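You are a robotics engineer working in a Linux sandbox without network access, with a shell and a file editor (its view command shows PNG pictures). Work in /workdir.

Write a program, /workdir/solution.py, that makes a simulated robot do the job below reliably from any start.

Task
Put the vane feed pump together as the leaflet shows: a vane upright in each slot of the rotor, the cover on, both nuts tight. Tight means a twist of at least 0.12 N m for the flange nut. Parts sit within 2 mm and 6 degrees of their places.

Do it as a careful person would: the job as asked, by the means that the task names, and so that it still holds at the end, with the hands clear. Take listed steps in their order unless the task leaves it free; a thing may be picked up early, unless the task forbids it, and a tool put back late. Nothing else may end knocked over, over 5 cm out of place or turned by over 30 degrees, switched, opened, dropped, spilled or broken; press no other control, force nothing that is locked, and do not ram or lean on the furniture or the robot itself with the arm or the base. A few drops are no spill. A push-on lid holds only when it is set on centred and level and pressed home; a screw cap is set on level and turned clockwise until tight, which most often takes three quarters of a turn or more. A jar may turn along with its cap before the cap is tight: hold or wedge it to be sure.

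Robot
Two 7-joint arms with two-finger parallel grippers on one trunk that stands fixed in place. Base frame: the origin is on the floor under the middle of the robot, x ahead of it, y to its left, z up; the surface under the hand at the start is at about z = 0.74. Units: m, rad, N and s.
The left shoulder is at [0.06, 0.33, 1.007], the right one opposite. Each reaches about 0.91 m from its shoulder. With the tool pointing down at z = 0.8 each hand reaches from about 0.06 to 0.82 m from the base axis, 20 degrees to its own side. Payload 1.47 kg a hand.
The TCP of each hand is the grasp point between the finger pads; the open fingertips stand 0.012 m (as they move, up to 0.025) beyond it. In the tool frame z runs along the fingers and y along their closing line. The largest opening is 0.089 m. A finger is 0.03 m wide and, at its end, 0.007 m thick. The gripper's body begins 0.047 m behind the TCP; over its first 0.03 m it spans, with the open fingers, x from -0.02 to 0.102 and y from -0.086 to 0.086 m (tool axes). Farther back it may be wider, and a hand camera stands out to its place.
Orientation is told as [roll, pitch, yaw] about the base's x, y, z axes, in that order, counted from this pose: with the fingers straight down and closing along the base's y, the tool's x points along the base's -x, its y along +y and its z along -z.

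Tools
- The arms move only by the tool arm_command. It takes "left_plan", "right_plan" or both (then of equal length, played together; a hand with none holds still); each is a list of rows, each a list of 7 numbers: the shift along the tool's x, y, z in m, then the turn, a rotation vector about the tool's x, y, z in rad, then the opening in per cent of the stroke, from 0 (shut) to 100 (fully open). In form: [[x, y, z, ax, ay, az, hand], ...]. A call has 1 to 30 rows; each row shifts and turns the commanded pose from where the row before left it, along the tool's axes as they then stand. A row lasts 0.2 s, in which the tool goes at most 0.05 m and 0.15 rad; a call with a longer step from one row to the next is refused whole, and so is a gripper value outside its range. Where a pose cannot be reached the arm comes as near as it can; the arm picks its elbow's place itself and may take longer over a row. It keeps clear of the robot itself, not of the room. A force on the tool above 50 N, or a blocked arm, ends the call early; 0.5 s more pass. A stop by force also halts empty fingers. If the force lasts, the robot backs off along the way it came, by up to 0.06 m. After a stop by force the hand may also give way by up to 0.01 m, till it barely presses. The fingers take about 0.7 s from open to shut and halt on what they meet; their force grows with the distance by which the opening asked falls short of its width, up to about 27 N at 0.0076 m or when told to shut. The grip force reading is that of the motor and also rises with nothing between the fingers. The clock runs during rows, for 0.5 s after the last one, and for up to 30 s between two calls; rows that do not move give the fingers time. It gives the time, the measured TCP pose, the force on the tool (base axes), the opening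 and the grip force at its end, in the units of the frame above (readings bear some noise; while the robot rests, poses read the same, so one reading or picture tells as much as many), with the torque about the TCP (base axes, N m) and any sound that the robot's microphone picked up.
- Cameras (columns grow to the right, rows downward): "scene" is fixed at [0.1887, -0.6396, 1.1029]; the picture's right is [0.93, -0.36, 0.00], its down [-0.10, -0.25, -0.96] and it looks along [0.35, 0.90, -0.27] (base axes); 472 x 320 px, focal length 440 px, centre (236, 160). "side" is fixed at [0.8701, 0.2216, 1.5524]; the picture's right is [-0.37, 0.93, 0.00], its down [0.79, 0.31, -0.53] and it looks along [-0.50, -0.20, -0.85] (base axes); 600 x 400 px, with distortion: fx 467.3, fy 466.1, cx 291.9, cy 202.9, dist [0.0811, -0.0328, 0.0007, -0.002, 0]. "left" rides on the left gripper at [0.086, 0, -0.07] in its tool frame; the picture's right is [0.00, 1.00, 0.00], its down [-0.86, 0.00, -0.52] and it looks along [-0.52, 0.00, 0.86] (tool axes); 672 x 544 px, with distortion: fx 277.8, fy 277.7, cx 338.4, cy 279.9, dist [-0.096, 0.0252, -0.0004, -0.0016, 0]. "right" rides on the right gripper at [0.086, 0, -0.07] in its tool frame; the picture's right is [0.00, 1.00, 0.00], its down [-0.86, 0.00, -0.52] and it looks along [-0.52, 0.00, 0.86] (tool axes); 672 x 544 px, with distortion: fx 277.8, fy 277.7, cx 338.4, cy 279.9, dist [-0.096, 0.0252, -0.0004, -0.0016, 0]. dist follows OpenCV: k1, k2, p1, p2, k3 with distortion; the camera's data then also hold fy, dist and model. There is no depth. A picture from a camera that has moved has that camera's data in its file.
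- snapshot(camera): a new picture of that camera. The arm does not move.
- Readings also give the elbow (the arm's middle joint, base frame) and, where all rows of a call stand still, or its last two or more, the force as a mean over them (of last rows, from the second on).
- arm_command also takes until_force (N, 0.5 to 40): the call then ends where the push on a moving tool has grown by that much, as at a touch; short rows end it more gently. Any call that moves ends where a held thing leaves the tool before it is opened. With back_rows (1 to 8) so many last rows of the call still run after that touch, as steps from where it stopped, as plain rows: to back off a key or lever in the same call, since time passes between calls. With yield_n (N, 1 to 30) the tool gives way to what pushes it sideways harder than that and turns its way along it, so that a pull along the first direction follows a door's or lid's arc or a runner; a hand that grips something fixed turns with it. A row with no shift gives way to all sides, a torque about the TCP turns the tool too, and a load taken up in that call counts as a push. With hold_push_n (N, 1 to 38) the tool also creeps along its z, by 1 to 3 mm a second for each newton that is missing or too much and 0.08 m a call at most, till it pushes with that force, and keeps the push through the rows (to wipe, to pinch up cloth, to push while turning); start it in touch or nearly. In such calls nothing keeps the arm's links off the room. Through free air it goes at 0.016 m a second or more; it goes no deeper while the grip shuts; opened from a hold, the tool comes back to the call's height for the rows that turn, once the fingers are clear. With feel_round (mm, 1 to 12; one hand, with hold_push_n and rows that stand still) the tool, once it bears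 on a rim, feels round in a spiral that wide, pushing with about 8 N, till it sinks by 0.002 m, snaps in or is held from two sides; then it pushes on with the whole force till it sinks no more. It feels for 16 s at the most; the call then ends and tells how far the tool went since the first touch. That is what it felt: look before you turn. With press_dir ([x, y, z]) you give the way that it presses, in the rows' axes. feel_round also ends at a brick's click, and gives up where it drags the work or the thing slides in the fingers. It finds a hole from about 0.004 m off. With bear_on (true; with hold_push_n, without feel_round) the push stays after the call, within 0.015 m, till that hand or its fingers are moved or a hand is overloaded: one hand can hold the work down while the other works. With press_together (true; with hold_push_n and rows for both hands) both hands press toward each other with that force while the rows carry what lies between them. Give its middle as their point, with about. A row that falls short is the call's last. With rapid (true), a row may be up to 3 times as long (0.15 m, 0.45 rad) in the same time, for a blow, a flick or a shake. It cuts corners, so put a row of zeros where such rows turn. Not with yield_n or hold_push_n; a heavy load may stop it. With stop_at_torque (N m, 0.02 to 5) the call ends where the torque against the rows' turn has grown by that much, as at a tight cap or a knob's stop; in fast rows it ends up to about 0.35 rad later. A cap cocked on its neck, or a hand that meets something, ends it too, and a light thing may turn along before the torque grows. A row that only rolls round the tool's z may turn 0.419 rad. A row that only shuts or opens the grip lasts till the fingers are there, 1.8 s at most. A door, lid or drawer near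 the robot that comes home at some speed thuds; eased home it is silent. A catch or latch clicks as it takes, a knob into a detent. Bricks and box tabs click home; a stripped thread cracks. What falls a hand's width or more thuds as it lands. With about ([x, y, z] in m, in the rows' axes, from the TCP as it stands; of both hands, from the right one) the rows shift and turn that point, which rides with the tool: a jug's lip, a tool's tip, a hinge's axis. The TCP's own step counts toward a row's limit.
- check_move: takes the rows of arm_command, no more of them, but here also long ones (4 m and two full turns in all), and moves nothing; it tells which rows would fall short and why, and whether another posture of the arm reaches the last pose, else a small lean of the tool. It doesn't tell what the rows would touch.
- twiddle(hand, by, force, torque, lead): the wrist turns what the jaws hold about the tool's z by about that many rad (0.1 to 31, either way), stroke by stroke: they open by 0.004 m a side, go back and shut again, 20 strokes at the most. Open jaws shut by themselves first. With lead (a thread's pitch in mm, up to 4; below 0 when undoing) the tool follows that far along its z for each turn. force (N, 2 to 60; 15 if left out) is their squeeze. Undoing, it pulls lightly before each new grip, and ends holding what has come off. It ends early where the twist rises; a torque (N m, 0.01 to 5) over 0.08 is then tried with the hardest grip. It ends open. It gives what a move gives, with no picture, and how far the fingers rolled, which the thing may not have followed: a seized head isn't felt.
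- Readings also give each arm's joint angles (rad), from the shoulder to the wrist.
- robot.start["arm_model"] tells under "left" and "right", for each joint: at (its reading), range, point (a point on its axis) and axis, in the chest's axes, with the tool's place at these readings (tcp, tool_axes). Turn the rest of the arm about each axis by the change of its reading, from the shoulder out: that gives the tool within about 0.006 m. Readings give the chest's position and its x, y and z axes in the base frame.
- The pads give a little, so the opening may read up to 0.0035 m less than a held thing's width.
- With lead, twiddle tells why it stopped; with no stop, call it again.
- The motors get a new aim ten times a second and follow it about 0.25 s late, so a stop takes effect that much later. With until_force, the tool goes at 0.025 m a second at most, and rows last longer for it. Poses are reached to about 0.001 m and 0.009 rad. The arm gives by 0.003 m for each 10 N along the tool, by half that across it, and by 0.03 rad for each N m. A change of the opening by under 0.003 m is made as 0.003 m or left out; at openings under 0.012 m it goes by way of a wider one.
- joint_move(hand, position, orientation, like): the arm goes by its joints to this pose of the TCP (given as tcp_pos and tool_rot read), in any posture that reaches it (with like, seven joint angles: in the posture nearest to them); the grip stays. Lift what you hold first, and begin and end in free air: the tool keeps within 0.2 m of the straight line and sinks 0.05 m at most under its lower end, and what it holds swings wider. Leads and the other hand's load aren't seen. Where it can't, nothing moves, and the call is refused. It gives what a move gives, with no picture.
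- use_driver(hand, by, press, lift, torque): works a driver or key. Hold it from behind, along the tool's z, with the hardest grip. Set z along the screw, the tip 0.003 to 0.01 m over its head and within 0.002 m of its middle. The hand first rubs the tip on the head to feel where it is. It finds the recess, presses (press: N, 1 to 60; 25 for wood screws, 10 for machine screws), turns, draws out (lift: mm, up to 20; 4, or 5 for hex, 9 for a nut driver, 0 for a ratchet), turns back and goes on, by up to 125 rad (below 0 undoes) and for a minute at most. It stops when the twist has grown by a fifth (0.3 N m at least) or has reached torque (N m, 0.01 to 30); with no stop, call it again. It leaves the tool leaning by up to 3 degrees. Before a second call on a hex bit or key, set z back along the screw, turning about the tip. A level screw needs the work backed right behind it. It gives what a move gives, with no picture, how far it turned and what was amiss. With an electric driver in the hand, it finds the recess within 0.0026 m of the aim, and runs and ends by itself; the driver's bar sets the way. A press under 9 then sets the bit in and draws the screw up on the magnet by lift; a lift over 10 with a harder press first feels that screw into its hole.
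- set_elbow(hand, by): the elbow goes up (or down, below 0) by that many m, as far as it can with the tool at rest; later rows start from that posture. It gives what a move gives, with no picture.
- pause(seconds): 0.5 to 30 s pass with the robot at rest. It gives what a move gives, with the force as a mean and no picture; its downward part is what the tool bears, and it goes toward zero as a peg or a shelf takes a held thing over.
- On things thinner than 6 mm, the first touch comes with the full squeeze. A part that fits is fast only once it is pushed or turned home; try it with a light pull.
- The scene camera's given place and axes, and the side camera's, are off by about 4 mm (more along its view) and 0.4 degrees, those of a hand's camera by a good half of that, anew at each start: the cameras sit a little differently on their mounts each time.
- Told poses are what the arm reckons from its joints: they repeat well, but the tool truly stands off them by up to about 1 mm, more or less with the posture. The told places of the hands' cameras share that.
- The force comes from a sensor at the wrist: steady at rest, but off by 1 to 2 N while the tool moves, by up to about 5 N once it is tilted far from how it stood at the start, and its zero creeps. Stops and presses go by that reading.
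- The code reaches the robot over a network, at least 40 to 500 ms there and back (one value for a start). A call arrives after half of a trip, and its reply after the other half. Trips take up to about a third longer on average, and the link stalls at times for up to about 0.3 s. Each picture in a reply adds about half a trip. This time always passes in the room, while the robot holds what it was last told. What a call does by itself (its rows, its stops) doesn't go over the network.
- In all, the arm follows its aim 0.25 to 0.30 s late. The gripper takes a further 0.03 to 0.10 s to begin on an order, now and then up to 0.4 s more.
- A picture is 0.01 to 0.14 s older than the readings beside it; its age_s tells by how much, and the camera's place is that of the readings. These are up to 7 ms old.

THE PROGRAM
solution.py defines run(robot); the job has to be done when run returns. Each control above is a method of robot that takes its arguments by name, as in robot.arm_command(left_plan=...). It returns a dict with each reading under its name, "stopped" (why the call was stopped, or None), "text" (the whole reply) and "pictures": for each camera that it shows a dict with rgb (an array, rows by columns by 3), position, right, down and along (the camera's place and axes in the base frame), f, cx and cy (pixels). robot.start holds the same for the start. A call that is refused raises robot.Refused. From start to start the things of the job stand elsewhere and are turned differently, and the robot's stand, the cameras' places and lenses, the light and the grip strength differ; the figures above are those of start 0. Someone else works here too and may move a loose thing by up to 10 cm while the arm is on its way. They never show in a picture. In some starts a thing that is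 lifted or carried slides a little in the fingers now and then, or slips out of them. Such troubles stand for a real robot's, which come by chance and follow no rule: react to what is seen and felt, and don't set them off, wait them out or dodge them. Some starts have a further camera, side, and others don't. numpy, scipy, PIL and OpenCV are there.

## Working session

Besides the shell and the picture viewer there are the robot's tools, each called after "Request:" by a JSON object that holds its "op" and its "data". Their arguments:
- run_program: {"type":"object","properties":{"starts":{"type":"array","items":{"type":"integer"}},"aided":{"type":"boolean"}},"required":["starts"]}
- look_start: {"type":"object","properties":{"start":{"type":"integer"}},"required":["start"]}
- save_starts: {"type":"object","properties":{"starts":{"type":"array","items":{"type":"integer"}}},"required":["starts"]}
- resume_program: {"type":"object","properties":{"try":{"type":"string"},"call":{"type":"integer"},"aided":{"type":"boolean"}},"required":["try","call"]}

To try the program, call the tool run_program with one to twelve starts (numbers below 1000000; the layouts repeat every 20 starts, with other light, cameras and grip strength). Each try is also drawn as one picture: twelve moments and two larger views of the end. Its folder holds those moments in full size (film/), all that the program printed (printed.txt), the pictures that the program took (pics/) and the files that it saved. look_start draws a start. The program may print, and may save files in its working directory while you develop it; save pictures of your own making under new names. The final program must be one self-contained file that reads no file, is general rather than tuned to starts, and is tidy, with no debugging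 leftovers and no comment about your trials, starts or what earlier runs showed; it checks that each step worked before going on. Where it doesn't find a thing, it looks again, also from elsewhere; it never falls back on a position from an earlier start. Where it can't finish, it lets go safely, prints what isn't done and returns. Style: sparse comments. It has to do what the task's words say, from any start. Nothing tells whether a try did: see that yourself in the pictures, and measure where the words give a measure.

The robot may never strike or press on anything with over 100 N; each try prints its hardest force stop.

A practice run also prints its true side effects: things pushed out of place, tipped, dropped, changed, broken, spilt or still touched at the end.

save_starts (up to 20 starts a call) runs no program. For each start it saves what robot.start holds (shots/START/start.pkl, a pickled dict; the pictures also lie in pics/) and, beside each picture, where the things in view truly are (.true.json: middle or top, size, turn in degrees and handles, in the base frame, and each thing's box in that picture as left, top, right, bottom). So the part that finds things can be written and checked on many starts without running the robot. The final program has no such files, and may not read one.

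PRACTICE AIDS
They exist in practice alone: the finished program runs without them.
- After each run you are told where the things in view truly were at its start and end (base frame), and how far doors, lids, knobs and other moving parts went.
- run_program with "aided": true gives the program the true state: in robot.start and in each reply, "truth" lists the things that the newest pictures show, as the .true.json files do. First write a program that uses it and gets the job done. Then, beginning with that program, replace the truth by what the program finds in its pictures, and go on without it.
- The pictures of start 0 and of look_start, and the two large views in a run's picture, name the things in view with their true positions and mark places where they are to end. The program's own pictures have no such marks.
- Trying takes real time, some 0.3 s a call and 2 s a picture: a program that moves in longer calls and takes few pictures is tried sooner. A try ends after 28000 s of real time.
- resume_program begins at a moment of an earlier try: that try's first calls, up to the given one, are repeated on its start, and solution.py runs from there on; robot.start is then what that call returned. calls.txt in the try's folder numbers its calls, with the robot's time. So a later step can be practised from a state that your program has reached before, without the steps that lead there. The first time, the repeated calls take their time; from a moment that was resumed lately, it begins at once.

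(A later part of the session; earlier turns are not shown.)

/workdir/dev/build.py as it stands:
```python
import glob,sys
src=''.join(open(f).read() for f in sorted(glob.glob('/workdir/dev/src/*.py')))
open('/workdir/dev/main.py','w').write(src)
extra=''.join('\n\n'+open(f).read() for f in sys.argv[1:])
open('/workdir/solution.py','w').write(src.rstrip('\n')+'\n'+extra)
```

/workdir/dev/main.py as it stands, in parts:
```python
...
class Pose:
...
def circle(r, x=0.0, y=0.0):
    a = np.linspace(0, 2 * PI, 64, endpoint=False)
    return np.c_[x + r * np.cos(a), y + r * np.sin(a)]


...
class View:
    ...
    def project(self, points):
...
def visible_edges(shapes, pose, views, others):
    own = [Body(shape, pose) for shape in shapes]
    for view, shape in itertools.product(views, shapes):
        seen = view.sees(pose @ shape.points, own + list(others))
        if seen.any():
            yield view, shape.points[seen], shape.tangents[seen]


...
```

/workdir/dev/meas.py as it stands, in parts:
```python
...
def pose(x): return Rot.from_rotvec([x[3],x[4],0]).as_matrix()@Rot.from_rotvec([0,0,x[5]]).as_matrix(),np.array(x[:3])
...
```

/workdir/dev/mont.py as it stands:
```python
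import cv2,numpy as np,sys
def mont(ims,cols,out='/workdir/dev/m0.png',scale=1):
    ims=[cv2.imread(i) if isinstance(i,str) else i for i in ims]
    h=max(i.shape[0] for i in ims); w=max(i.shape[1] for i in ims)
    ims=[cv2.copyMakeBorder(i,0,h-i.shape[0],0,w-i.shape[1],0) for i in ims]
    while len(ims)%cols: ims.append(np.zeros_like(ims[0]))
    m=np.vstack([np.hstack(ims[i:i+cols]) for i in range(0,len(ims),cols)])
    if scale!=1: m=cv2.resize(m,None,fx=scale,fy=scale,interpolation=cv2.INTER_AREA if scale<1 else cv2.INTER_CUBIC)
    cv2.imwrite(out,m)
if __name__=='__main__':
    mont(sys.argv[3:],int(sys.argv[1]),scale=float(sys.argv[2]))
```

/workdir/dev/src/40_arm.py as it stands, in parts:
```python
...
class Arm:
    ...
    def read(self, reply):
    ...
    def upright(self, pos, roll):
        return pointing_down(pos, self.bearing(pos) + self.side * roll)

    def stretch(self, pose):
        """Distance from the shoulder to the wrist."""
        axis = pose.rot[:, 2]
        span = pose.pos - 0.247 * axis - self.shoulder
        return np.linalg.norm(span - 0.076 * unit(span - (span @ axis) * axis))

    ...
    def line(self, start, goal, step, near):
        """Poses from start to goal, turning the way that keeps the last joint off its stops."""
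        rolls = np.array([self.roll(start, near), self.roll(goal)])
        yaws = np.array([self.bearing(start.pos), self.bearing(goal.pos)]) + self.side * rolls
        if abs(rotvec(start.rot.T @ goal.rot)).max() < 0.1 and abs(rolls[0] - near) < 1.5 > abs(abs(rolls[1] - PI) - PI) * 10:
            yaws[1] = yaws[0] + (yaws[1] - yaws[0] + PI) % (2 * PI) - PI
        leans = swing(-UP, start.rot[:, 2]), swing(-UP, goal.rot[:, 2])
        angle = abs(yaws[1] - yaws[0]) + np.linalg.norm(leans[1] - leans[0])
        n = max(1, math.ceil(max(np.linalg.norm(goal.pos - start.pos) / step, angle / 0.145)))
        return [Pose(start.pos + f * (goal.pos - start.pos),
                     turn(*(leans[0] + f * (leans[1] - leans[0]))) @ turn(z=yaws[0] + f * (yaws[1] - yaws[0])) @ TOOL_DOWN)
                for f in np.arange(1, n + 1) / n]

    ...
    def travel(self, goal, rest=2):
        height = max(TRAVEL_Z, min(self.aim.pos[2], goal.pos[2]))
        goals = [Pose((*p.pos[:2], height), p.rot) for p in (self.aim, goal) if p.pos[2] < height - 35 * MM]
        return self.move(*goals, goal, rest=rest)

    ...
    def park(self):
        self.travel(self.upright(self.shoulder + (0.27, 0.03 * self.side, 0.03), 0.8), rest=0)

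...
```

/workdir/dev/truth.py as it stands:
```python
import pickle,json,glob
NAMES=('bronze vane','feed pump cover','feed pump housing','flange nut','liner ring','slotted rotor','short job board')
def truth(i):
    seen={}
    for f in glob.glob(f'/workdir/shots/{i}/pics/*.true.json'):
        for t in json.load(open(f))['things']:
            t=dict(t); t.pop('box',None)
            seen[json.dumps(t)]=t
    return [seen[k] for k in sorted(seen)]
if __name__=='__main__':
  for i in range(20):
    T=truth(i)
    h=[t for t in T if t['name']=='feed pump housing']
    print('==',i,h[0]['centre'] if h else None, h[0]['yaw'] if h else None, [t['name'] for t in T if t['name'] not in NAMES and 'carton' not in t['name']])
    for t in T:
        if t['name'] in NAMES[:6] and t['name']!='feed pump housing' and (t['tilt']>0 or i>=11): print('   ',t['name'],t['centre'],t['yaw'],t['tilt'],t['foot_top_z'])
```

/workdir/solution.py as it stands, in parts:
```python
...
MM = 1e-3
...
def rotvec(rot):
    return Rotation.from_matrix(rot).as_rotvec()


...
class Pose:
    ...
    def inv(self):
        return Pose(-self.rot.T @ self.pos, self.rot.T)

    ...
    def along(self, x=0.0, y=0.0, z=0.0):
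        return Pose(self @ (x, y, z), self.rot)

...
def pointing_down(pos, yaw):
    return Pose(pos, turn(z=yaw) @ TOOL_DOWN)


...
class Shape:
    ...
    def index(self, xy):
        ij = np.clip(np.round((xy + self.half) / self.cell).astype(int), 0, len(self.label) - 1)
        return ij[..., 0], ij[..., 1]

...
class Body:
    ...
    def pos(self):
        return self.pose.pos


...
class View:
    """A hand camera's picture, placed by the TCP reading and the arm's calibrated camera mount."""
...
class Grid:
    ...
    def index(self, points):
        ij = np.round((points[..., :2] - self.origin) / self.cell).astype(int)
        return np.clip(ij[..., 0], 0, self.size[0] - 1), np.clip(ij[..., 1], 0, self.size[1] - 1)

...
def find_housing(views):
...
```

```bash
cd /workdir/dev; python3 -c "
from truth import *
for i in range(5,20):
    T=truth(i)
    h=[t['centre'] for t in T if t['name']=='feed pump housing']
    b=[t['centre'] for t in T if t['name']=='short job board']
    print('==',i,'H',h,'B',b)
    print('   ','; '.join('%s %s y%d t%d'%(t['name'].split()[-1],[round(c*1000) for c in t['centre']],t['yaw'],t['tilt']) for t in T if t['name'] in NAMES[:6] and t['name']!='feed pump housing'))
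"; ls /workdir/runs/003_start0 | head -60; cat fing.py; cat lib0.py
```

```text
== 5 H [] B []
    vane [386, -100, 749] y19 t0; vane [401, -280, 761] y-23 t0; vane [420, -133, 761] y-17 t0; vane [442, 7, 761] y-106 t0; cover [634, -260, 767] y-77 t16; nut [402, -204, 758] y42 t0; nut [464, -175, 758] y-76 t0; ring [519, 71, 761] y83 t0; rotor [546, -208, 761] y107 t0
== 6 H [[0.595, 0.075, 0.795]] B [[0.56, 0.075, 0.746]]
    vane [487, -12, 761] y73 t0; vane [641, -154, 749] y-143 t0; vane [666, -46, 761] y-91 t0; vane [688, -15, 749] y101 t0; cover [447, -131, 767] y-5 t11; nut [517, 70, 758] y77 t0; nut [541, 252, 758] y-162 t0; ring [479, 147, 761] y-154 t0; rotor [432, 40, 755] y-125 t20
== 7 H [[0.545, -0.025, 0.795]] B [[0.51, -0.025, 0.746]]
    vane [386, -173, 743] y-104 t90; vane [439, 108, 761] y-131 t0; vane [443, -188, 761] y-51 t0; vane [510, -134, 761] y32 t0; cover [412, -93, 770] y67 t0; nut [384, 99, 746] y-118 t0; nut [514, -193, 758] y0 t0; ring [520, 85, 761] y-180 t0; rotor [382, 45, 755] y166 t21
== 8 H [[0.595, -0.025, 0.795]] B [[0.56, -0.025, 0.746]]
    vane [470, 129, 761] y40 t0; vane [492, -30, 761] y-128 t0; vane [551, -172, 761] y-142 t0; vane [559, -140, 761] y17 t0; cover [671, -215, 768] y99 t16; nut [432, 51, 746] y147 t0; nut [510, -228, 758] y-41 t0; ring [652, 115, 761] y-26 t0; rotor [546, 88, 761] y153 t0
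== 9 H [[0.495, 0.025, 0.795]] B [[0.46, 0.025, 0.746]]
    vane [336, -160, 749] y-43 t0; vane [394, -196, 746] y81 t90; vane [418, 210, 761] y-166 t0; vane [590, -161, 749] y79 t0; cover [346, -16, 770] y-179 t13; nut [456, 167, 758] y-4 t0; nut [588, -67, 746] y-91 t0; ring [539, 149, 761] y78 t0; rotor [375, 108, 761] y-31 t0
== 10 H [[0.495, 0.075, 0.795]] B [[0.46, 0.075, 0.746]]
    vane [408, -62, 761] y-95 t0; vane [418, 69, 761] y165 t0; vane [468, 183, 761] y39 t0; vane [515, 264, 761] y144 t0; cover [567, -106, 770] y-50 t0; nut [398, 158, 758] y73 t0; nut [464, 240, 758] y-64 t0; ring [526, 193, 761] y14 t0; rotor [335, 187, 755] y-53 t23
== 11 H [[0.445, 0.075, 0.795]] B [[0.41, 0.075, 0.746]]
    vane [281, 217, 749] y164 t0; vane [288, 53, 743] y-91 t90; vane [359, 42, 761] y-87 t0; vane [520, -147, 749] y-159 t0; cover [470, -65, 770] y-90 t0; nut [317, -150, 746] y89 t0; nut [400, 180, 758] y120 t0; ring [489, 232, 761] y-143 t0; rotor [405, 227, 761] y100 t0
== 12 H [[0.495, 0.025, 0.795]] B [[0.46, 0.025, 0.746]]
    vane [354, -76, 761] y-151 t0; vane [379, 94, 761] y-133 t0; vane [415, -205, 743] y-17 t90; vane [444, 191, 761] y161 t0; cover [528, -176, 770] y178 t0; nut [380, 182, 758] y-167 t0; nut [409, 102, 758] y72 t0; ring [586, 170, 756] y25 t17; rotor [334, 107, 755] y-163 t22
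== 13 H [[0.495, 0.025, 0.795]] B [[0.46, 0.025, 0.746]]
    vane [461, -147, 761] y35 t0; vane [582, 173, 749] y165 t0; vane [589, -95, 749] y43 t0; vane [589, -179, 749] y-104 t0; cover [520, -115, 770] y-90 t0; nut [407, 112, 758] y59 t0; nut [490, 214, 758] y87 t0; ring [531, 143, 761] y6 t0; rotor [331, 189, 755] y-87 t20
== 14 H [] B []
    vane [338, -22, 749] y-44 t0; vane [380, -143, 761] y112 t0; vane [412, -194, 761] y109 t0; vane [580, -270, 749] y111 t0; cover [520, -215, 770] y-90 t0; nut [357, -81, 758] y-22 t0; nut [404, -267, 758] y173 t0; ring [515, 60, 761] y-90 t0; rotor [446, 98, 761] y-13 t0
== 15 H [[0.445, -0.025, 0.795]] B [[0.41, -0.025, 0.746]]
    vane [281, 51, 749] y-31 t0; vane [284, 167, 743] y64 t90; vane [347, -123, 761] y68 t0; vane [529, -30, 749] y-173 t0; cover [438, -174, 770] y28 t0; nut [328, -74, 758] y28 t0; nut [368, 139, 758] y41 t0; ring [517, 104, 761] y-32 t0; rotor [430, 101, 761] y83 t0
== 16 H [[0.595, -0.025, 0.795]] B [[0.56, -0.025, 0.746]]
    vane [456, 4, 761] y-111 t0; vane [521, 36, 761] y108 t0; vane [555, -214, 761] y-171 t0; vane [696, 42, 743] y71 t90; cover [662, -197, 770] y-134 t0; nut [432, -201, 746] y-10 t0; nut [477, -188, 758] y-180 t0; ring [615, 110, 761] y-90 t0; rotor [691, 117, 749] y-102 t0
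== 17 H [[0.545, 0.075, 0.795]] B [[0.51, 0.075, 0.746]]
    vane [381, 118, 749] y-121 t0; vane [528, -119, 761] y72 t0; vane [570, -131, 761] y-161 t0; vane [631, 28, 749] y36 t0; cover [407, 18, 770] y65 t0; nut [385, -119, 748] y76 t92; nut [445, -150, 748] y88 t101; ring [489, 217, 761] y-136 t0; rotor [402, 234, 761] y95 t0
== 18 H [[0.545, 0.125, 0.795]] B [[0.51, 0.125, 0.746]]
    vane [412, 77, 761] y13 t0; vane [465, -71, 761] y25 t0; vane [495, 299, 761] y157 t0; vane [563, 10, 761] y-172 t0; cover [564, -50, 770] y8 t0; nut [407, -65, 758] y153 t0; nut [504, 227, 758] y75 t0; ring [412, 249, 761] y-102 t0; rotor [382, 164, 755] y-119 t20
== 19 H [] B []
    vane [383, -64, 749] y-1 t0; vane [389, 139, 749] y175 t0; vane [441, 39, 761] y-145 t0; vane [471, 138, 761] y-138 t0; cover [600, -102, 770] y-117 t0; nut [443, 260, 758] y94 t0; nut [497, -126, 758] y116 t0; ring [522, 202, 761] y-16 t0; rotor [382, 236, 755] y-75 t20
calls.txt
cr0.pkl
cr0.png
cr1.pkl
cr1.png
cr2.pkl
cr2.png
cr3.pkl
cr3.png
cr4.pkl
cr4.png
cr5.pkl
cr5.png
fa10.pkl
fa10.png
fa10.r
fa100.pkl
fa100.png
fa100.r
fa40.pkl
fa40.png
fa40.r
fb0.pkl
fb0.png
fb0.r
fb100.pkl
fb100.png
fb100.r
fb15.pkl
fb15.png
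fb15.r
fb25.pkl
fb25.png
fb25.r
fb40.pkl
fb40.png
fb40.r
fb60.pkl
fb60.png
fb60.r
fb7.pkl
fb7.png
fb7.r
fb80.pkl
fb80.png
fb80.r
fc0.pkl
fc0.png
fc100.pkl
fc100.png
fc15.pkl
fc15.png
fc25.pkl
fc25.png
fc40.pkl
fc40.png
fc60.pkl
fc60.png
fc7.pkl
fc7.png
from meas import *
hp=pickle.load(open('hpar2.pkl','rb'))
def rect_(v,r,plane,val,lim,res=0.25):
    p=np.array(r['right_tcp_pos']); R=rpy(r['right_tool_rot'])
    a=np.arange(lim[0],lim[1],res); z=np.arange(lim[2],lim[3],res)
    A,Z=np.meshgrid(a,z); Q=np.stack([np.full_like(A,val),A,Z] if plane=='x' else [A,np.full_like(A,val),Z],-1)/1000
    uv=v.proj(Q@R.T+p).astype(np.float32); im=cv2.remap(v.rgb,uv[...,0],uv[...,1],cv2.INTER_CUBIC)[...,::-1]
    im=(255*(im/255.)**0.55).astype('uint8').copy()
    for k in np.flatnonzero(abs(a%10)<1e-6): im[::(2 if a[k]==0 else 6),k]=(0,0,255)
    for k in np.flatnonzero(abs(z%10)<1e-6): im[k,::(2 if z[k]==0 else 6)]=(0,0,255)
    return im
ims=[]
for n,pl,val,lim in (('fb15','x',15,(-80,80,-110,40)),('fb60','x',15,(-80,80,-110,40)),('fa10','y',8,(-60,110,-110,40))):
    v=load(f'../runs/003_start0/{n}.pkl'); v.set(np.array([hp['l'+str(k)] for k in range(6)])/1000)
    ims.append(rect_(v,pickle.load(open(f'../runs/003_start0/{n}.r','rb')),pl,val,lim))
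for n,c in (('fc100',(200,400)),('fc60',(255,375)),('fc15',(336,375))):
    im=cv2.imread(f'../runs/003_start0/{n}.png')[c[1]-85:c[1]+65,c[0]-85:c[0]+85]
    ims.append((255*(cv2.resize(im,None,fx=4,fy=4,interpolation=cv2.INTER_CUBIC)/255.)**0.55).astype('uint8'))
mont(ims,3,scale=0.9)
import pickle, time
import numpy as np, cv2
from scipy.spatial.transform import Rotation as Rot
R0=np.diag([-1.,1.,-1.])
def rpy(r): return Rot.from_euler('xyz',r).as_matrix()@R0
class Arm:
    def __init__(s,robot,hand):
        s.robot=robot; s.hand=hand; s.grip=100; s.read(robot.start)
    def read(s,r):
        s.last=r; h=s.hand
        s.p=np.array(r[h+'_tcp_pos']); s.R=rpy(r[h+'_tool_rot']); s.w=r[h+'_width']; s.f=np.array(r[h+'_wrist_force'])
        return r
    def rows(s,p,R,v=0.045,w=0.14,grip=None,n=None):
        if grip is not None: s.grip=grip
        d=np.array(p)-s.p; rv=Rot.from_matrix(s.R.T@R).as_rotvec()
        n=n or max(1,int(np.ceil(max(np.linalg.norm(d)/v,np.linalg.norm(rv)/w))))
        out=[];Rk=s.R.copy()
        for k in range(n):
            out.append([*map(float,Rk.T@d/n),*map(float,rv/n),s.grip]); Rk=Rk@Rot.from_rotvec(rv/n).as_matrix()
        return out
    def go(s,p,R=None,v=0.045,w=0.14,grip=None,still=0,**kw):
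        rows=s.rows(p,s.R if R is None else R,v,w,grip)+[[0,0,0,0,0,0,s.grip]]*still
        for i in range(0,len(rows),30):
            r=s.read(s.robot.arm_command(**{s.hand+'_plan':rows[i:i+30]},**kw))
        return r
cnt=[0]
def snap(robot,cam,name):
    r=robot.snapshot(camera=cam)
    pickle.dump({k:v for k,v in r.items()},open(f'{name}.pkl','wb'))
    cv2.imwrite(f'{name}.png',r['pictures'][cam]['rgb'][...,::-1])
    return r
```

```bash
cd /workdir/dev; df -h /workdir | tail -1; python3 - <<'E'
s=open('src/40_arm.py').read()
a=s.index("        if abs(rotvec(start.rot.T"); b=s.index("        leans = swing")
open('src/40_arm.py','w').write(s[:a]+s[b:])
E
cat > x_log.py <<'E'
import pickle, time
LOG = []
_look = Arm.look
def look(self, tag=''):
    picture = self.robot.snapshot(camera=self.hand)["pictures"][self.hand]
    meta = {k: v for k, v in picture.items() if k != 'rgb'}
    LOG.append(dict(tag=tag, hand=self.hand, pos=self.pose.pos, rot=self.pose.rot, width=self.width, joints=self.joints, meta=meta,
                    png=cv2.imencode('.png', np.ascontiguousarray(picture['rgb']))[1].tobytes()))
    return View(picture, self)
Arm.look = look
def dump(name='views.pkl'):
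    pickle.dump(LOG, open(name, 'wb'))
E
cat > x_collect.py <<'E'
def run(robot):
    arms = [Arm(robot, h) for h in ('left', 'right')]
    H = find_housing([View(robot.start['pictures'][a.hand], a) for a in arms])
    T = [t for t in robot.start['truth'] if t['name'] in ('bronze vane','feed pump cover','flange nut','liner ring','slotted rotor')]
    arms[0].park()
    try:
        for arm in arms[::-1]:
            s = arm.side
            def visit(pose, tag):
                ok = arm.travel(pose)
                off = pose.inv() @ arm.pose
                if not ok or np.linalg.norm(off.pos) > 1.5*MM or np.linalg.norm(rotvec(off.rot)) > 0.015:
                    print(arm.hand, tag, ok, (off.pos*1000).round(1), rotvec(off.rot).round(3), round(arm.roll(pose), 2), arm.joints, arm.stretch(pose), arm.text[:200] if not ok else '')
                arm.look(tag)
            for k, (dx, dy, yaw) in enumerate([(-0.12, 0.16, 0.45), (0.04, 0.16, 1.57), (-0.08, -0.02, 1.57)]):
                visit(pointing_down((H.pos[0]+dx, H.pos[1]+s*dy, 0.95), s*yaw), f'survey{k}')
            for k, roll in enumerate((2.4, 3.9, 0.9)):
                p = arm.upright((*H.pos[:2], 0.885), roll)
                visit(p.along(x=-0.02), f'housing{k}')
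            for t in T:
                c = np.array(t['centre'])
                if (c[1] > H.pos[1]) == (s > 0):
                    p = arm.upright((*c[:2], 0.872), 0.9)
                    visit(p, 'close ' + t['name'] + ' ' + str(t['centre']))
            arm.park()
    finally:
        dump()
E
python3 build.py x_log.py x_collect.py; python3 -c "import ast;ast.parse(open('/workdir/solution.py').read())"
```

```text
/dev/vda        252G  1.6G   80G   2% /
```

Request:
{"op": "run_program", "data": {"starts": [0,1], "aided": true}}

```text
start 0: the program ran to its end; ended at 63 s after 45 calls; force stops 0; side effects: none; picture: runs/006_start0/film.png
truly, at the start (base frame, m): liner ring middle [0.601, 0.211, 0.761], turned -92.0 degrees; slotted rotor middle [0.405, 0.177, 0.761], turned 170.0 degrees; bronze vane middle [0.453, 0.137, 0.761], turned 174.0 degrees; bronze vane middle [0.638, -0.04, 0.749], turned 155.0 degrees; bronze vane middle [0.629, 0.09, 0.749], turned 136.0 degrees; bronze vane middle [0.47, -0.088, 0.761], turned -66.0 degrees; feed pump cover middle [0.57, -0.065, 0.77], turned -90.0 degrees; flange nut middle [0.64, 0.155, 0.748], turned 91.0 degrees; flange nut middle [0.473, 0.233, 0.758], turned 35.0 degrees; brown carton left wall middle [0.51, -0.245, 0.748], turned to 2.0 degrees (shut 90.0, open 0.0); brown carton left bottom flap middle [0.425, -0.245, 0.748], turned to 0.0 degrees (shut 90.0, open 0.0); feed pump housing middle [0.545, 0.075, 0.795], turned -90.0 degrees; brown carton left top flap middle [0.595, -0.245, 0.748], turned to 0.0 degrees (shut 90.0, open 0.0); brown carton middle [0.51, -0.275, 0.742], turned -90.0 degrees; short job board middle [0.51, 0.075, 0.746], turned -90.0 degrees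; brown carton front bottom flap middle [0.421, -0.275, 0.742], turned to 0.0 degrees (shut 90.0, open 0.0)
truly, at the end (base frame, m): liner ring middle [0.601, 0.211, 0.761], turned -92.0 degrees; slotted rotor middle [0.405, 0.177, 0.761], turned 170.0 degrees; bronze vane middle [0.453, 0.137, 0.761], turned 174.0 degrees; bronze vane middle [0.638, -0.04, 0.749], turned 155.0 degrees; bronze vane middle [0.629, 0.09, 0.749], turned 136.0 degrees; bronze vane middle [0.47, -0.088, 0.761], turned -66.0 degrees; feed pump cover middle [0.57, -0.065, 0.77], turned -90.0 degrees; flange nut middle [0.64, 0.155, 0.748], turned 91.0 degrees; flange nut middle [0.473, 0.233, 0.758], turned 35.0 degrees; brown carton back bottom flap middle [0.421, -0.425, 0.751], turned to 0.0 degrees (shut 90.0, open 0.0); brown carton front bottom flap middle [0.421, -0.275, 0.742], turned to 0.0 degrees (shut 90.0, open 0.0); brown carton left bottom flap middle [0.425, -0.245, 0.748], turned to 0.0 degrees (shut 90.0, open 0.0); folded grey t-shirt middle [0.523, 0.451, 0.769], turned -89.0 degrees; brown carton back wall middle [0.51, -0.425, 0.751], turned to 178.0 degrees (shut 90.0, open 0.0); brown carton middle [0.51, -0.275, 0.742], turned -90.0 degrees; brown carton left wall middle [0.51, -0.245, 0.748], turned to 2.0 degrees (shut 90.0, open 0.0)
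truly, parts that move: brown carton left wall turns from 90 (shut) to 0 (open) degrees: 2 at the start, 2 to 2 on the way, 2 at the end; brown carton left bottom flap turns from 90 (shut) to 0 (open) degrees: 0 at the start, 0 to 0 on the way, 0 at the end; brown carton left top flap turns from 90 (shut) to 0 (open) degrees: 0 at the start, 0 to 0 on the way, 0 at the end; brown carton front bottom flap turns from 90 (shut) to 0 (open) degrees: 0 at the start, 0 to 0 on the way, 0 at the end; brown carton front top flap turns from 90 (shut) to 0 (open) degrees: 0 at the start, 0 to 0 on the way, 0 at the end; brown carton back bottom flap turns from 90 (shut) to 0 (open) degrees: 0 at the start, 0 to 0 on the way, 0 at the end; brown carton back wall turns from 90 (shut) to 0 (open) degrees: 178 at the start, 178 to 178 on the way, 178 at the end

start 1: the program ran to its end; ended at 60 s after 45 calls; force stops 0; side effects: none; picture: runs/006_start1/film.png
truly, at the start (base frame, m): liner ring middle [0.531, 0.116, 0.761], turned -77.0 degrees; slotted rotor middle [0.36, -0.137, 0.761], turned 63.0 degrees; bronze vane middle [0.47, 0.127, 0.761], turned 161.0 degrees; bronze vane middle [0.448, -0.159, 0.761], turned -136.0 degrees; bronze vane middle [0.393, -0.006, 0.761], turned 29.0 degrees; bronze vane middle [0.544, -0.124, 0.761], turned -77.0 degrees; feed pump cover middle [0.531, -0.21, 0.77], turned 22.0 degrees; flange nut middle [0.46, 0.077, 0.758], turned 162.0 degrees; flange nut middle [0.589, 0.023, 0.748], turned -95.0 degrees; feed pump housing middle [0.495, -0.025, 0.795], turned -90.0 degrees; short job board middle [0.46, -0.025, 0.746], turned -90.0 degrees; folded grey t-shirt middle [0.473, 0.351, 0.769], turned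 -89.0 degrees; folded grey t-shirt middle [0.491, 0.356, 0.749], turned -91.0 degrees; brown carton left wall middle [0.46, -0.345, 0.748], turned to 2.0 degrees (shut 90.0, open 0.0); brown carton left bottom flap middle [0.375, -0.345, 0.748], turned to 0.0 degrees (shut 90.0, open 0.0); brown carton left top flap middle [0.545, -0.345, 0.748], turned to 0.0 degrees (shut 90.0, open 0.0)
truly, at the end (base frame, m): liner ring middle [0.531, 0.116, 0.761], turned -77.0 degrees; slotted rotor middle [0.36, -0.137, 0.761], turned 63.0 degrees; bronze vane middle [0.47, 0.127, 0.761], turned 161.0 degrees; bronze vane middle [0.448, -0.159, 0.761], turned -136.0 degrees; bronze vane middle [0.393, -0.006, 0.761], turned 29.0 degrees; bronze vane middle [0.544, -0.124, 0.761], turned -77.0 degrees; feed pump cover middle [0.531, -0.21, 0.77], turned 22.0 degrees; flange nut middle [0.46, 0.077, 0.758], turned 162.0 degrees; flange nut middle [0.589, 0.023, 0.748], turned -95.0 degrees; brown carton left bottom flap middle [0.375, -0.345, 0.748], turned to 0.0 degrees (shut 90.0, open 0.0); brown carton front bottom flap middle [0.371, -0.375, 0.742], turned to 0.0 degrees (shut 90.0, open 0.0); folded grey t-shirt middle [0.473, 0.351, 0.769], turned -89.0 degrees; brown carton left wall middle [0.46, -0.345, 0.748], turned to 2.0 degrees (shut 90.0, open 0.0); folded grey t-shirt middle [0.491, 0.356, 0.749], turned -91.0 degrees; brown carton middle [0.46, -0.375, 0.742], turned -90.0 degrees; brown carton back bottom flap middle [0.371, -0.525, 0.751], turned to 0.0 degrees (shut 90.0, open 0.0)
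truly, parts that move: brown carton left wall turns from 90 (shut) to 0 (open) degrees: 2 at the start, 2 to 2 on the way, 2 at the end; brown carton left bottom flap turns from 90 (shut) to 0 (open) degrees: 0 at the start, 0 to 0 on the way, 0 at the end; brown carton left top flap turns from 90 (shut) to 0 (open) degrees: 0 at the start, 0 to 0 on the way, 0 at the end; brown carton front bottom flap turns from 90 (shut) to 0 (open) degrees: 0 at the start, 0 to 0 on the way, 0 at the end; brown carton front top flap turns from 90 (shut) to 0 (open) degrees: 0 at the start, 0 to 0 on the way, 0 at the end; brown carton back bottom flap turns from 90 (shut) to 0 (open) degrees: 0 at the start, 0 to 0 on the way, 0 at the end
```

```bash
cd /workdir/dev; cat > data.py <<'E'
from main import *
import pickle,glob,time
from mont import mont
from truth import truth
np.set_printoptions(precision=2,suppress=True,linewidth=200)
class Rb: pass
def load(path,i=None):
    log=pickle.load(open(path,'rb'))
    rb=Rb(); rb.start=pickle.load(open(f'/workdir/shots/{(i or 0)%20}/start.pkl','rb'))
    arms={h:Arm(rb,h) for h in ('left','right')}
    V=[]
    for e in log:
        a=arms[e['hand']]; a.pose=Pose(e['pos'],e['rot']); a.width=e['width']
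        pic=dict(e['meta'],rgb=cv2.imdecode(np.frombuffer(e['png'],np.uint8),1))
        v=View(pic,a); v.tag=e['tag']; v.width=e['width']; v.entry=e; V.append(v)
    return arms,V
def survey(i):
    return load([f for f in sorted(glob.glob(f'/workdir/runs/00[678]_start{i}/views.pkl'))][-1],i)
def bgr(v): return np.ascontiguousarray(v.image.astype(np.uint8)[...,::-1])
def crop(v,centre,half=40,zoom=6,bodies=(),gamma=0.7,edges=None):
    c=np.round(v.project(np.asarray(centre))).astype(int)
    im=cv2.copyMakeBorder(bgr(v),400,400,400,400,0); c=np.clip(c,-300,[970,840])
    im=im[c[1]-half+400:c[1]+half+400,c[0]-half+400:c[0]+half+400]
    im=(255*(cv2.resize(im,None,fx=zoom,fy=zoom,interpolation=cv2.INTER_CUBIC)/255.)**gamma).astype('uint8')
    P=[b.pose@pts for b in bodies for _,pts,_ in visible_edges([b.shape],b.pose,[v],[o for o in bodies if o is not b])]
    if edges is not None: P.append(edges)
    for pts in P:
        for p in (v.project(pts)-c+half+0.5)*zoom-0.5:
            cv2.circle(im,tuple(np.round(p*16).astype(int)),12,(0,0,255),-1,cv2.LINE_AA,4)
    return im
E
python3 -c "
from data import *
arms,V=survey(0)
print([v.tag[:12] for v in V])
mont([bgr(v) for v in V if v.tag[:3] in ('sur','hou')],4,scale=0.62)
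"
```

```text
['survey0', 'survey1', 'survey2', 'housing0', 'housing1', 'housing2', 'close bronze', 'close bronze', 'close feed p', 'survey0', 'survey1', 'survey2', 'housing0', 'housing1', 'housing2', 'close liner ', 'close slotte', 'close bronze', 'close bronze', 'close flange', 'close flange']
```

View /workdir/dev/m0.png

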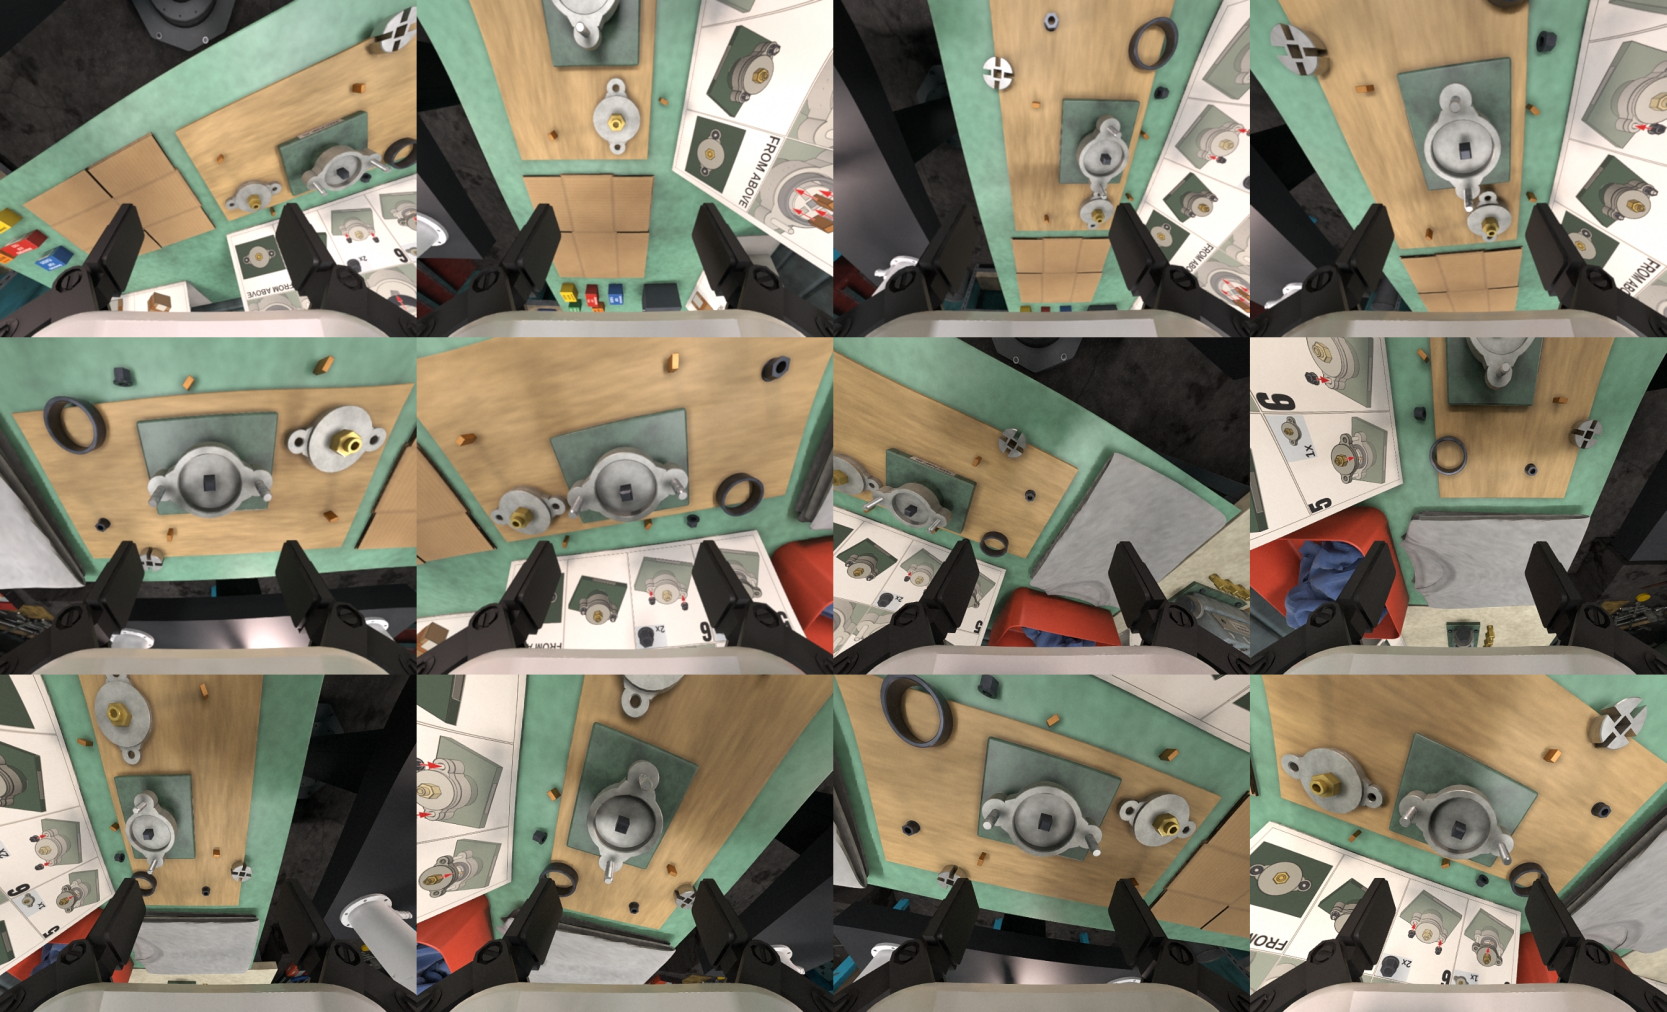

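Request:
{"op": "run_program", "data": {"starts": [2,3,5,6,7,8,9,11,12,15,16,17], "aided": true}}

```text
start 2: the program ran to its end; ended at 68 s after 45 calls; force stops 0; side effects: none; picture: runs/007_start2/film.png
truly, at the start (base frame, m): liner ring middle [0.562, 0.132, 0.761], turned 123.0 degrees; slotted rotor middle [0.385, 0.063, 0.761], turned -138.0 degrees; bronze vane middle [0.372, 0.111, 0.761], turned 125.0 degrees; bronze vane middle [0.394, -0.234, 0.761], turned -134.0 degrees; bronze vane middle [0.333, 0.037, 0.749], turned -95.0 degrees; bronze vane middle [0.342, -0.025, 0.749], turned -169.0 degrees; feed pump cover middle [0.528, -0.21, 0.77], turned -177.0 degrees; flange nut middle [0.356, 0.16, 0.758], turned -3.0 degrees; flange nut middle [0.477, 0.13, 0.758], turned 52.0 degrees; feed pump housing middle [0.495, -0.025, 0.795], turned -90.0 degrees; short job board middle [0.46, -0.025, 0.746], turned -90.0 degrees; brown carton left wall middle [0.46, -0.345, 0.748], turned to 2.0 degrees (shut 90.0, open 0.0); brown carton left bottom flap middle [0.375, -0.345, 0.748], turned to 0.0 degrees (shut 90.0, open 0.0); folded grey t-shirt middle [0.473, 0.351, 0.769], turned -89.0 degrees; brown carton left top flap middle [0.545, -0.345, 0.748], turned to 0.0 degrees (shut 90.0, open 0.0); brown carton middle [0.46, -0.375, 0.742], turned -90.0 degrees
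truly, at the end (base frame, m): liner ring middle [0.562, 0.132, 0.761], turned 123.0 degrees; slotted rotor middle [0.385, 0.063, 0.761], turned -138.0 degrees; bronze vane middle [0.372, 0.111, 0.761], turned 125.0 degrees; bronze vane middle [0.394, -0.234, 0.761], turned -134.0 degrees; bronze vane middle [0.333, 0.037, 0.749], turned -95.0 degrees; bronze vane middle [0.342, -0.025, 0.749], turned -169.0 degrees; feed pump cover middle [0.528, -0.21, 0.77], turned -177.0 degrees; flange nut middle [0.356, 0.16, 0.758], turned -3.0 degrees; flange nut middle [0.477, 0.13, 0.758], turned 52.0 degrees; brown carton left bottom flap middle [0.375, -0.345, 0.748], turned to 0.0 degrees (shut 90.0, open 0.0); brown carton front bottom flap middle [0.371, -0.375, 0.742], turned to 0.0 degrees (shut 90.0, open 0.0); folded grey t-shirt middle [0.473, 0.351, 0.769], turned -89.0 degrees; brown carton left wall middle [0.46, -0.345, 0.748], turned to 2.0 degrees (shut 90.0, open 0.0); folded grey t-shirt middle [0.491, 0.356, 0.749], turned -91.0 degrees; brown carton middle [0.46, -0.375, 0.742], turned -90.0 degrees; brown carton back bottom flap middle [0.371, -0.525, 0.751], turned to 0.0 degrees (shut 90.0, open 0.0)
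truly, parts that move: brown carton left wall turns from 90 (shut) to 0 (open) degrees: 2 at the start, 2 to 2 on the way, 2 at the end; brown carton left bottom flap turns from 90 (shut) to 0 (open) degrees: 0 at the start, 0 to 0 on the way, 0 at the end; brown carton left top flap turns from 90 (shut) to 0 (open) degrees: 0 at the start, 0 to 0 on the way, 0 at the end; brown carton front bottom flap turns from 90 (shut) to 0 (open) degrees: 0 at the start, 0 to 0 on the way, 0 at the end; brown carton front top flap turns from 90 (shut) to 0 (open) degrees: 0 at the start, 0 to 0 on the way, 0 at the end; brown carton back bottom flap turns from 90 (shut) to 0 (open) degrees: 0 at the start, 0 to 0 on the way, 0 at the end

start 3: the program ran to its end; ended at 67 s after 45 calls; force stops 0; side effects: none; picture: runs/007_start3/film.png
truly, at the start (base frame, m): liner ring middle [0.34, 0.014, 0.758], turned 92.0 degrees; slotted rotor middle [0.391, -0.053, 0.761], turned -32.0 degrees; bronze vane middle [0.396, 0.019, 0.761], turned -73.0 degrees; bronze vane middle [0.338, -0.262, 0.749], turned -43.0 degrees; bronze vane middle [0.383, 0.111, 0.761], turned -6.0 degrees; bronze vane middle [0.527, 0.069, 0.761], turned 157.0 degrees; feed pump cover middle [0.565, -0.234, 0.77], turned -5.0 degrees; flange nut middle [0.462, 0.043, 0.758], turned 35.0 degrees; flange nut middle [0.333, 0.077, 0.746], turned 167.0 degrees; feed pump housing middle [0.495, -0.075, 0.795], turned -90.0 degrees; folded grey t-shirt middle [0.473, 0.301, 0.769], turned -89.0 degrees; short job board middle [0.46, -0.075, 0.746], turned -90.0 degrees; folded grey t-shirt middle [0.491, 0.306, 0.749], turned -91.0 degrees; brown carton left wall middle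 [0.46, -0.395, 0.748], turned to 2.0 degrees (shut 90.0, open 0.0); brown carton left bottom flap middle [0.375, -0.395, 0.748], turned to 0.0 degrees (shut 90.0, open 0.0); brown carton left top flap middle [0.545, -0.395, 0.748], turned to 0.0 degrees (shut 90.0, open 0.0)
truly, at the end (base frame, m): liner ring middle [0.34, 0.014, 0.758], turned 92.0 degrees; slotted rotor middle [0.391, -0.053, 0.761], turned -32.0 degrees; bronze vane middle [0.396, 0.019, 0.761], turned -73.0 degrees; bronze vane middle [0.338, -0.262, 0.749], turned -43.0 degrees; bronze vane middle [0.383, 0.111, 0.761], turned -6.0 degrees; bronze vane middle [0.527, 0.069, 0.761], turned 157.0 degrees; feed pump cover middle [0.565, -0.234, 0.77], turned -5.0 degrees; flange nut middle [0.462, 0.043, 0.758], turned 35.0 degrees; flange nut middle [0.333, 0.077, 0.746], turned 167.0 degrees; brown carton left bottom flap middle [0.375, -0.395, 0.748], turned to 0.0 degrees (shut 90.0, open 0.0); brown carton front bottom flap middle [0.371, -0.425, 0.742], turned to 0.0 degrees (shut 90.0, open 0.0); folded grey t-shirt middle [0.473, 0.301, 0.769], turned -89.0 degrees; brown carton left wall middle [0.46, -0.395, 0.748], turned to 2.0 degrees (shut 90.0, open 0.0); folded grey t-shirt middle [0.491, 0.306, 0.749], turned -91.0 degrees; brown carton middle [0.46, -0.425, 0.742], turned -90.0 degrees; brown carton back bottom flap middle [0.371, -0.575, 0.751], turned to 0.0 degrees (shut 90.0, open 0.0)
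truly, parts that move: brown carton left wall turns from 90 (shut) to 0 (open) degrees: 2 at the start, 2 to 2 on the way, 2 at the end; brown carton left bottom flap turns from 90 (shut) to 0 (open) degrees: 0 at the start, 0 to 0 on the way, 0 at the end; brown carton left top flap turns from 90 (shut) to 0 (open) degrees: 0 at the start, 0 to 0 on the way, 0 at the end; brown carton front bottom flap turns from 90 (shut) to 0 (open) degrees: 0 at the start, 0 to 0 on the way, 0 at the end; brown carton front top flap turns from 90 (shut) to 0 (open) degrees: 0 at the start, 0 to 0 on the way, 0 at the end; brown carton back bottom flap turns from 90 (shut) to 0 (open) degrees: 0 at the start, 0 to 0 on the way, 0 at the end
left close flange nut [0.333, 0.077, 0.746] True [-0.6  1.4  0.9] [ 0.002 -0.001  0.003] 0.9 [ 0.426 -0.194  0.318  2.539  0.084  0.787 -2.313] 0.31678002378168685

start 5: the program ran to its end; ended at 81 s after 46 calls; force stops 0; side effects: none; picture: runs/007_start5/film.png
truly, at the start (base frame, m): liner ring middle [0.519, 0.071, 0.761], turned 83.0 degrees; slotted rotor middle [0.546, -0.208, 0.761], turned 107.0 degrees; bronze vane middle [0.442, 0.007, 0.761], turned -106.0 degrees; bronze vane middle [0.42, -0.133, 0.761], turned -17.0 degrees; bronze vane middle [0.401, -0.28, 0.761], turned -23.0 degrees; bronze vane middle [0.386, -0.1, 0.749], turned 19.0 degrees; feed pump cover middle [0.634, -0.26, 0.767], turned -77.0 degrees; flange nut middle [0.402, -0.204, 0.758], turned 42.0 degrees; flange nut middle [0.464, -0.175, 0.758], turned -76.0 degrees; brown carton left wall middle [0.51, -0.395, 0.748], turned to 2.0 degrees (shut 90.0, open 0.0); brown carton left bottom flap middle [0.425, -0.395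, 0.748], turned to 0.0 degrees (shut 90.0, open 0.0); brown carton middle [0.51, -0.425, 0.742], turned -90.0 degrees; brown carton front bottom flap middle [0.421, -0.425, 0.742], turned to 0.0 degrees (shut 90.0, open 0.0); brown carton left top flap middle [0.595, -0.395, 0.748], turned to 0.0 degrees (shut 90.0, open 0.0); brown carton front top flap middle [0.599, -0.425, 0.742], turned to 0.0 degrees (shut 90.0, open 0.0); brown carton back wall middle [0.51, -0.575, 0.751], turned to 178.0 degrees (shut 90.0, open 0.0)
truly, at the end (base frame, m): liner ring middle [0.519, 0.071, 0.761], turned 83.0 degrees; slotted rotor middle [0.546, -0.208, 0.761], turned 107.0 degrees; bronze vane middle [0.442, 0.007, 0.761], turned -106.0 degrees; bronze vane middle [0.42, -0.133, 0.761], turned -17.0 degrees; bronze vane middle [0.401, -0.28, 0.761], turned -23.0 degrees; bronze vane middle [0.386, -0.1, 0.749], turned 19.0 degrees; feed pump cover middle [0.634, -0.26, 0.767], turned -77.0 degrees; flange nut middle [0.402, -0.204, 0.758], turned 42.0 degrees; flange nut middle [0.464, -0.175, 0.758], turned -76.0 degrees; brown carton left bottom flap middle [0.425, -0.395, 0.748], turned to 0.0 degrees (shut 90.0, open 0.0); brown carton front bottom flap middle [0.421, -0.425, 0.742], turned to 0.0 degrees (shut 90.0, open 0.0); folded grey t-shirt middle [0.524, 0.301, 0.769], turned -89.0 degrees; brown carton left wall middle [0.51, -0.395, 0.748], turned to 2.0 degrees (shut 90.0, open 0.0); brown carton middle [0.51, -0.425, 0.742], turned -90.0 degrees; folded grey t-shirt middle [0.541, 0.306, 0.749], turned -91.0 degrees; brown carton back bottom flap middle [0.421, -0.575, 0.751], turned to 0.0 degrees (shut 90.0, open 0.0)
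truly, parts that move: brown carton left wall turns from 90 (shut) to 0 (open) degrees: 2 at the start, 2 to 2 on the way, 2 at the end; brown carton left bottom flap turns from 90 (shut) to 0 (open) degrees: 0 at the start, 0 to 0 on the way, 0 at the end; brown carton front bottom flap turns from 90 (shut) to 0 (open) degrees: 0 at the start, 0 to 0 on the way, 0 at the end; brown carton left top flap turns from 90 (shut) to 0 (open) degrees: 0 at the start, 0 to 0 on the way, 0 at the end; brown carton front top flap turns from 90 (shut) to 0 (open) degrees: 0 at the start, 0 to 0 on the way, 0 at the end; brown carton back wall turns from 90 (shut) to 0 (open) degrees: 178 at the start, 178 to 178 on the way, 178 at the end; brown carton back bottom flap turns from 90 (shut) to 0 (open) degrees: 0 at the start, 0 to 0 on the way, 0 at the end
right housing2 True [-0.2 -0.3  1.5] [ 0.     0.002 -0.002] 0.87 [-0.026  0.443  0.565  1.778 -0.274  1.    -2.091] 0.5006662789844523 
right close slotted rotor [0.546, -0.208, 0.761] True [-0.3 -0.   1.5] [-0.002 -0.002 -0.003] 0.9 [-0.234  0.246  0.503  2.061 -0.157  0.867 -2.133] 0.4396078474896238

start 6: the program ran to its end; ended at 67 s after 45 calls; force stops 0; side effects: none; picture: runs/007_start6/film.png
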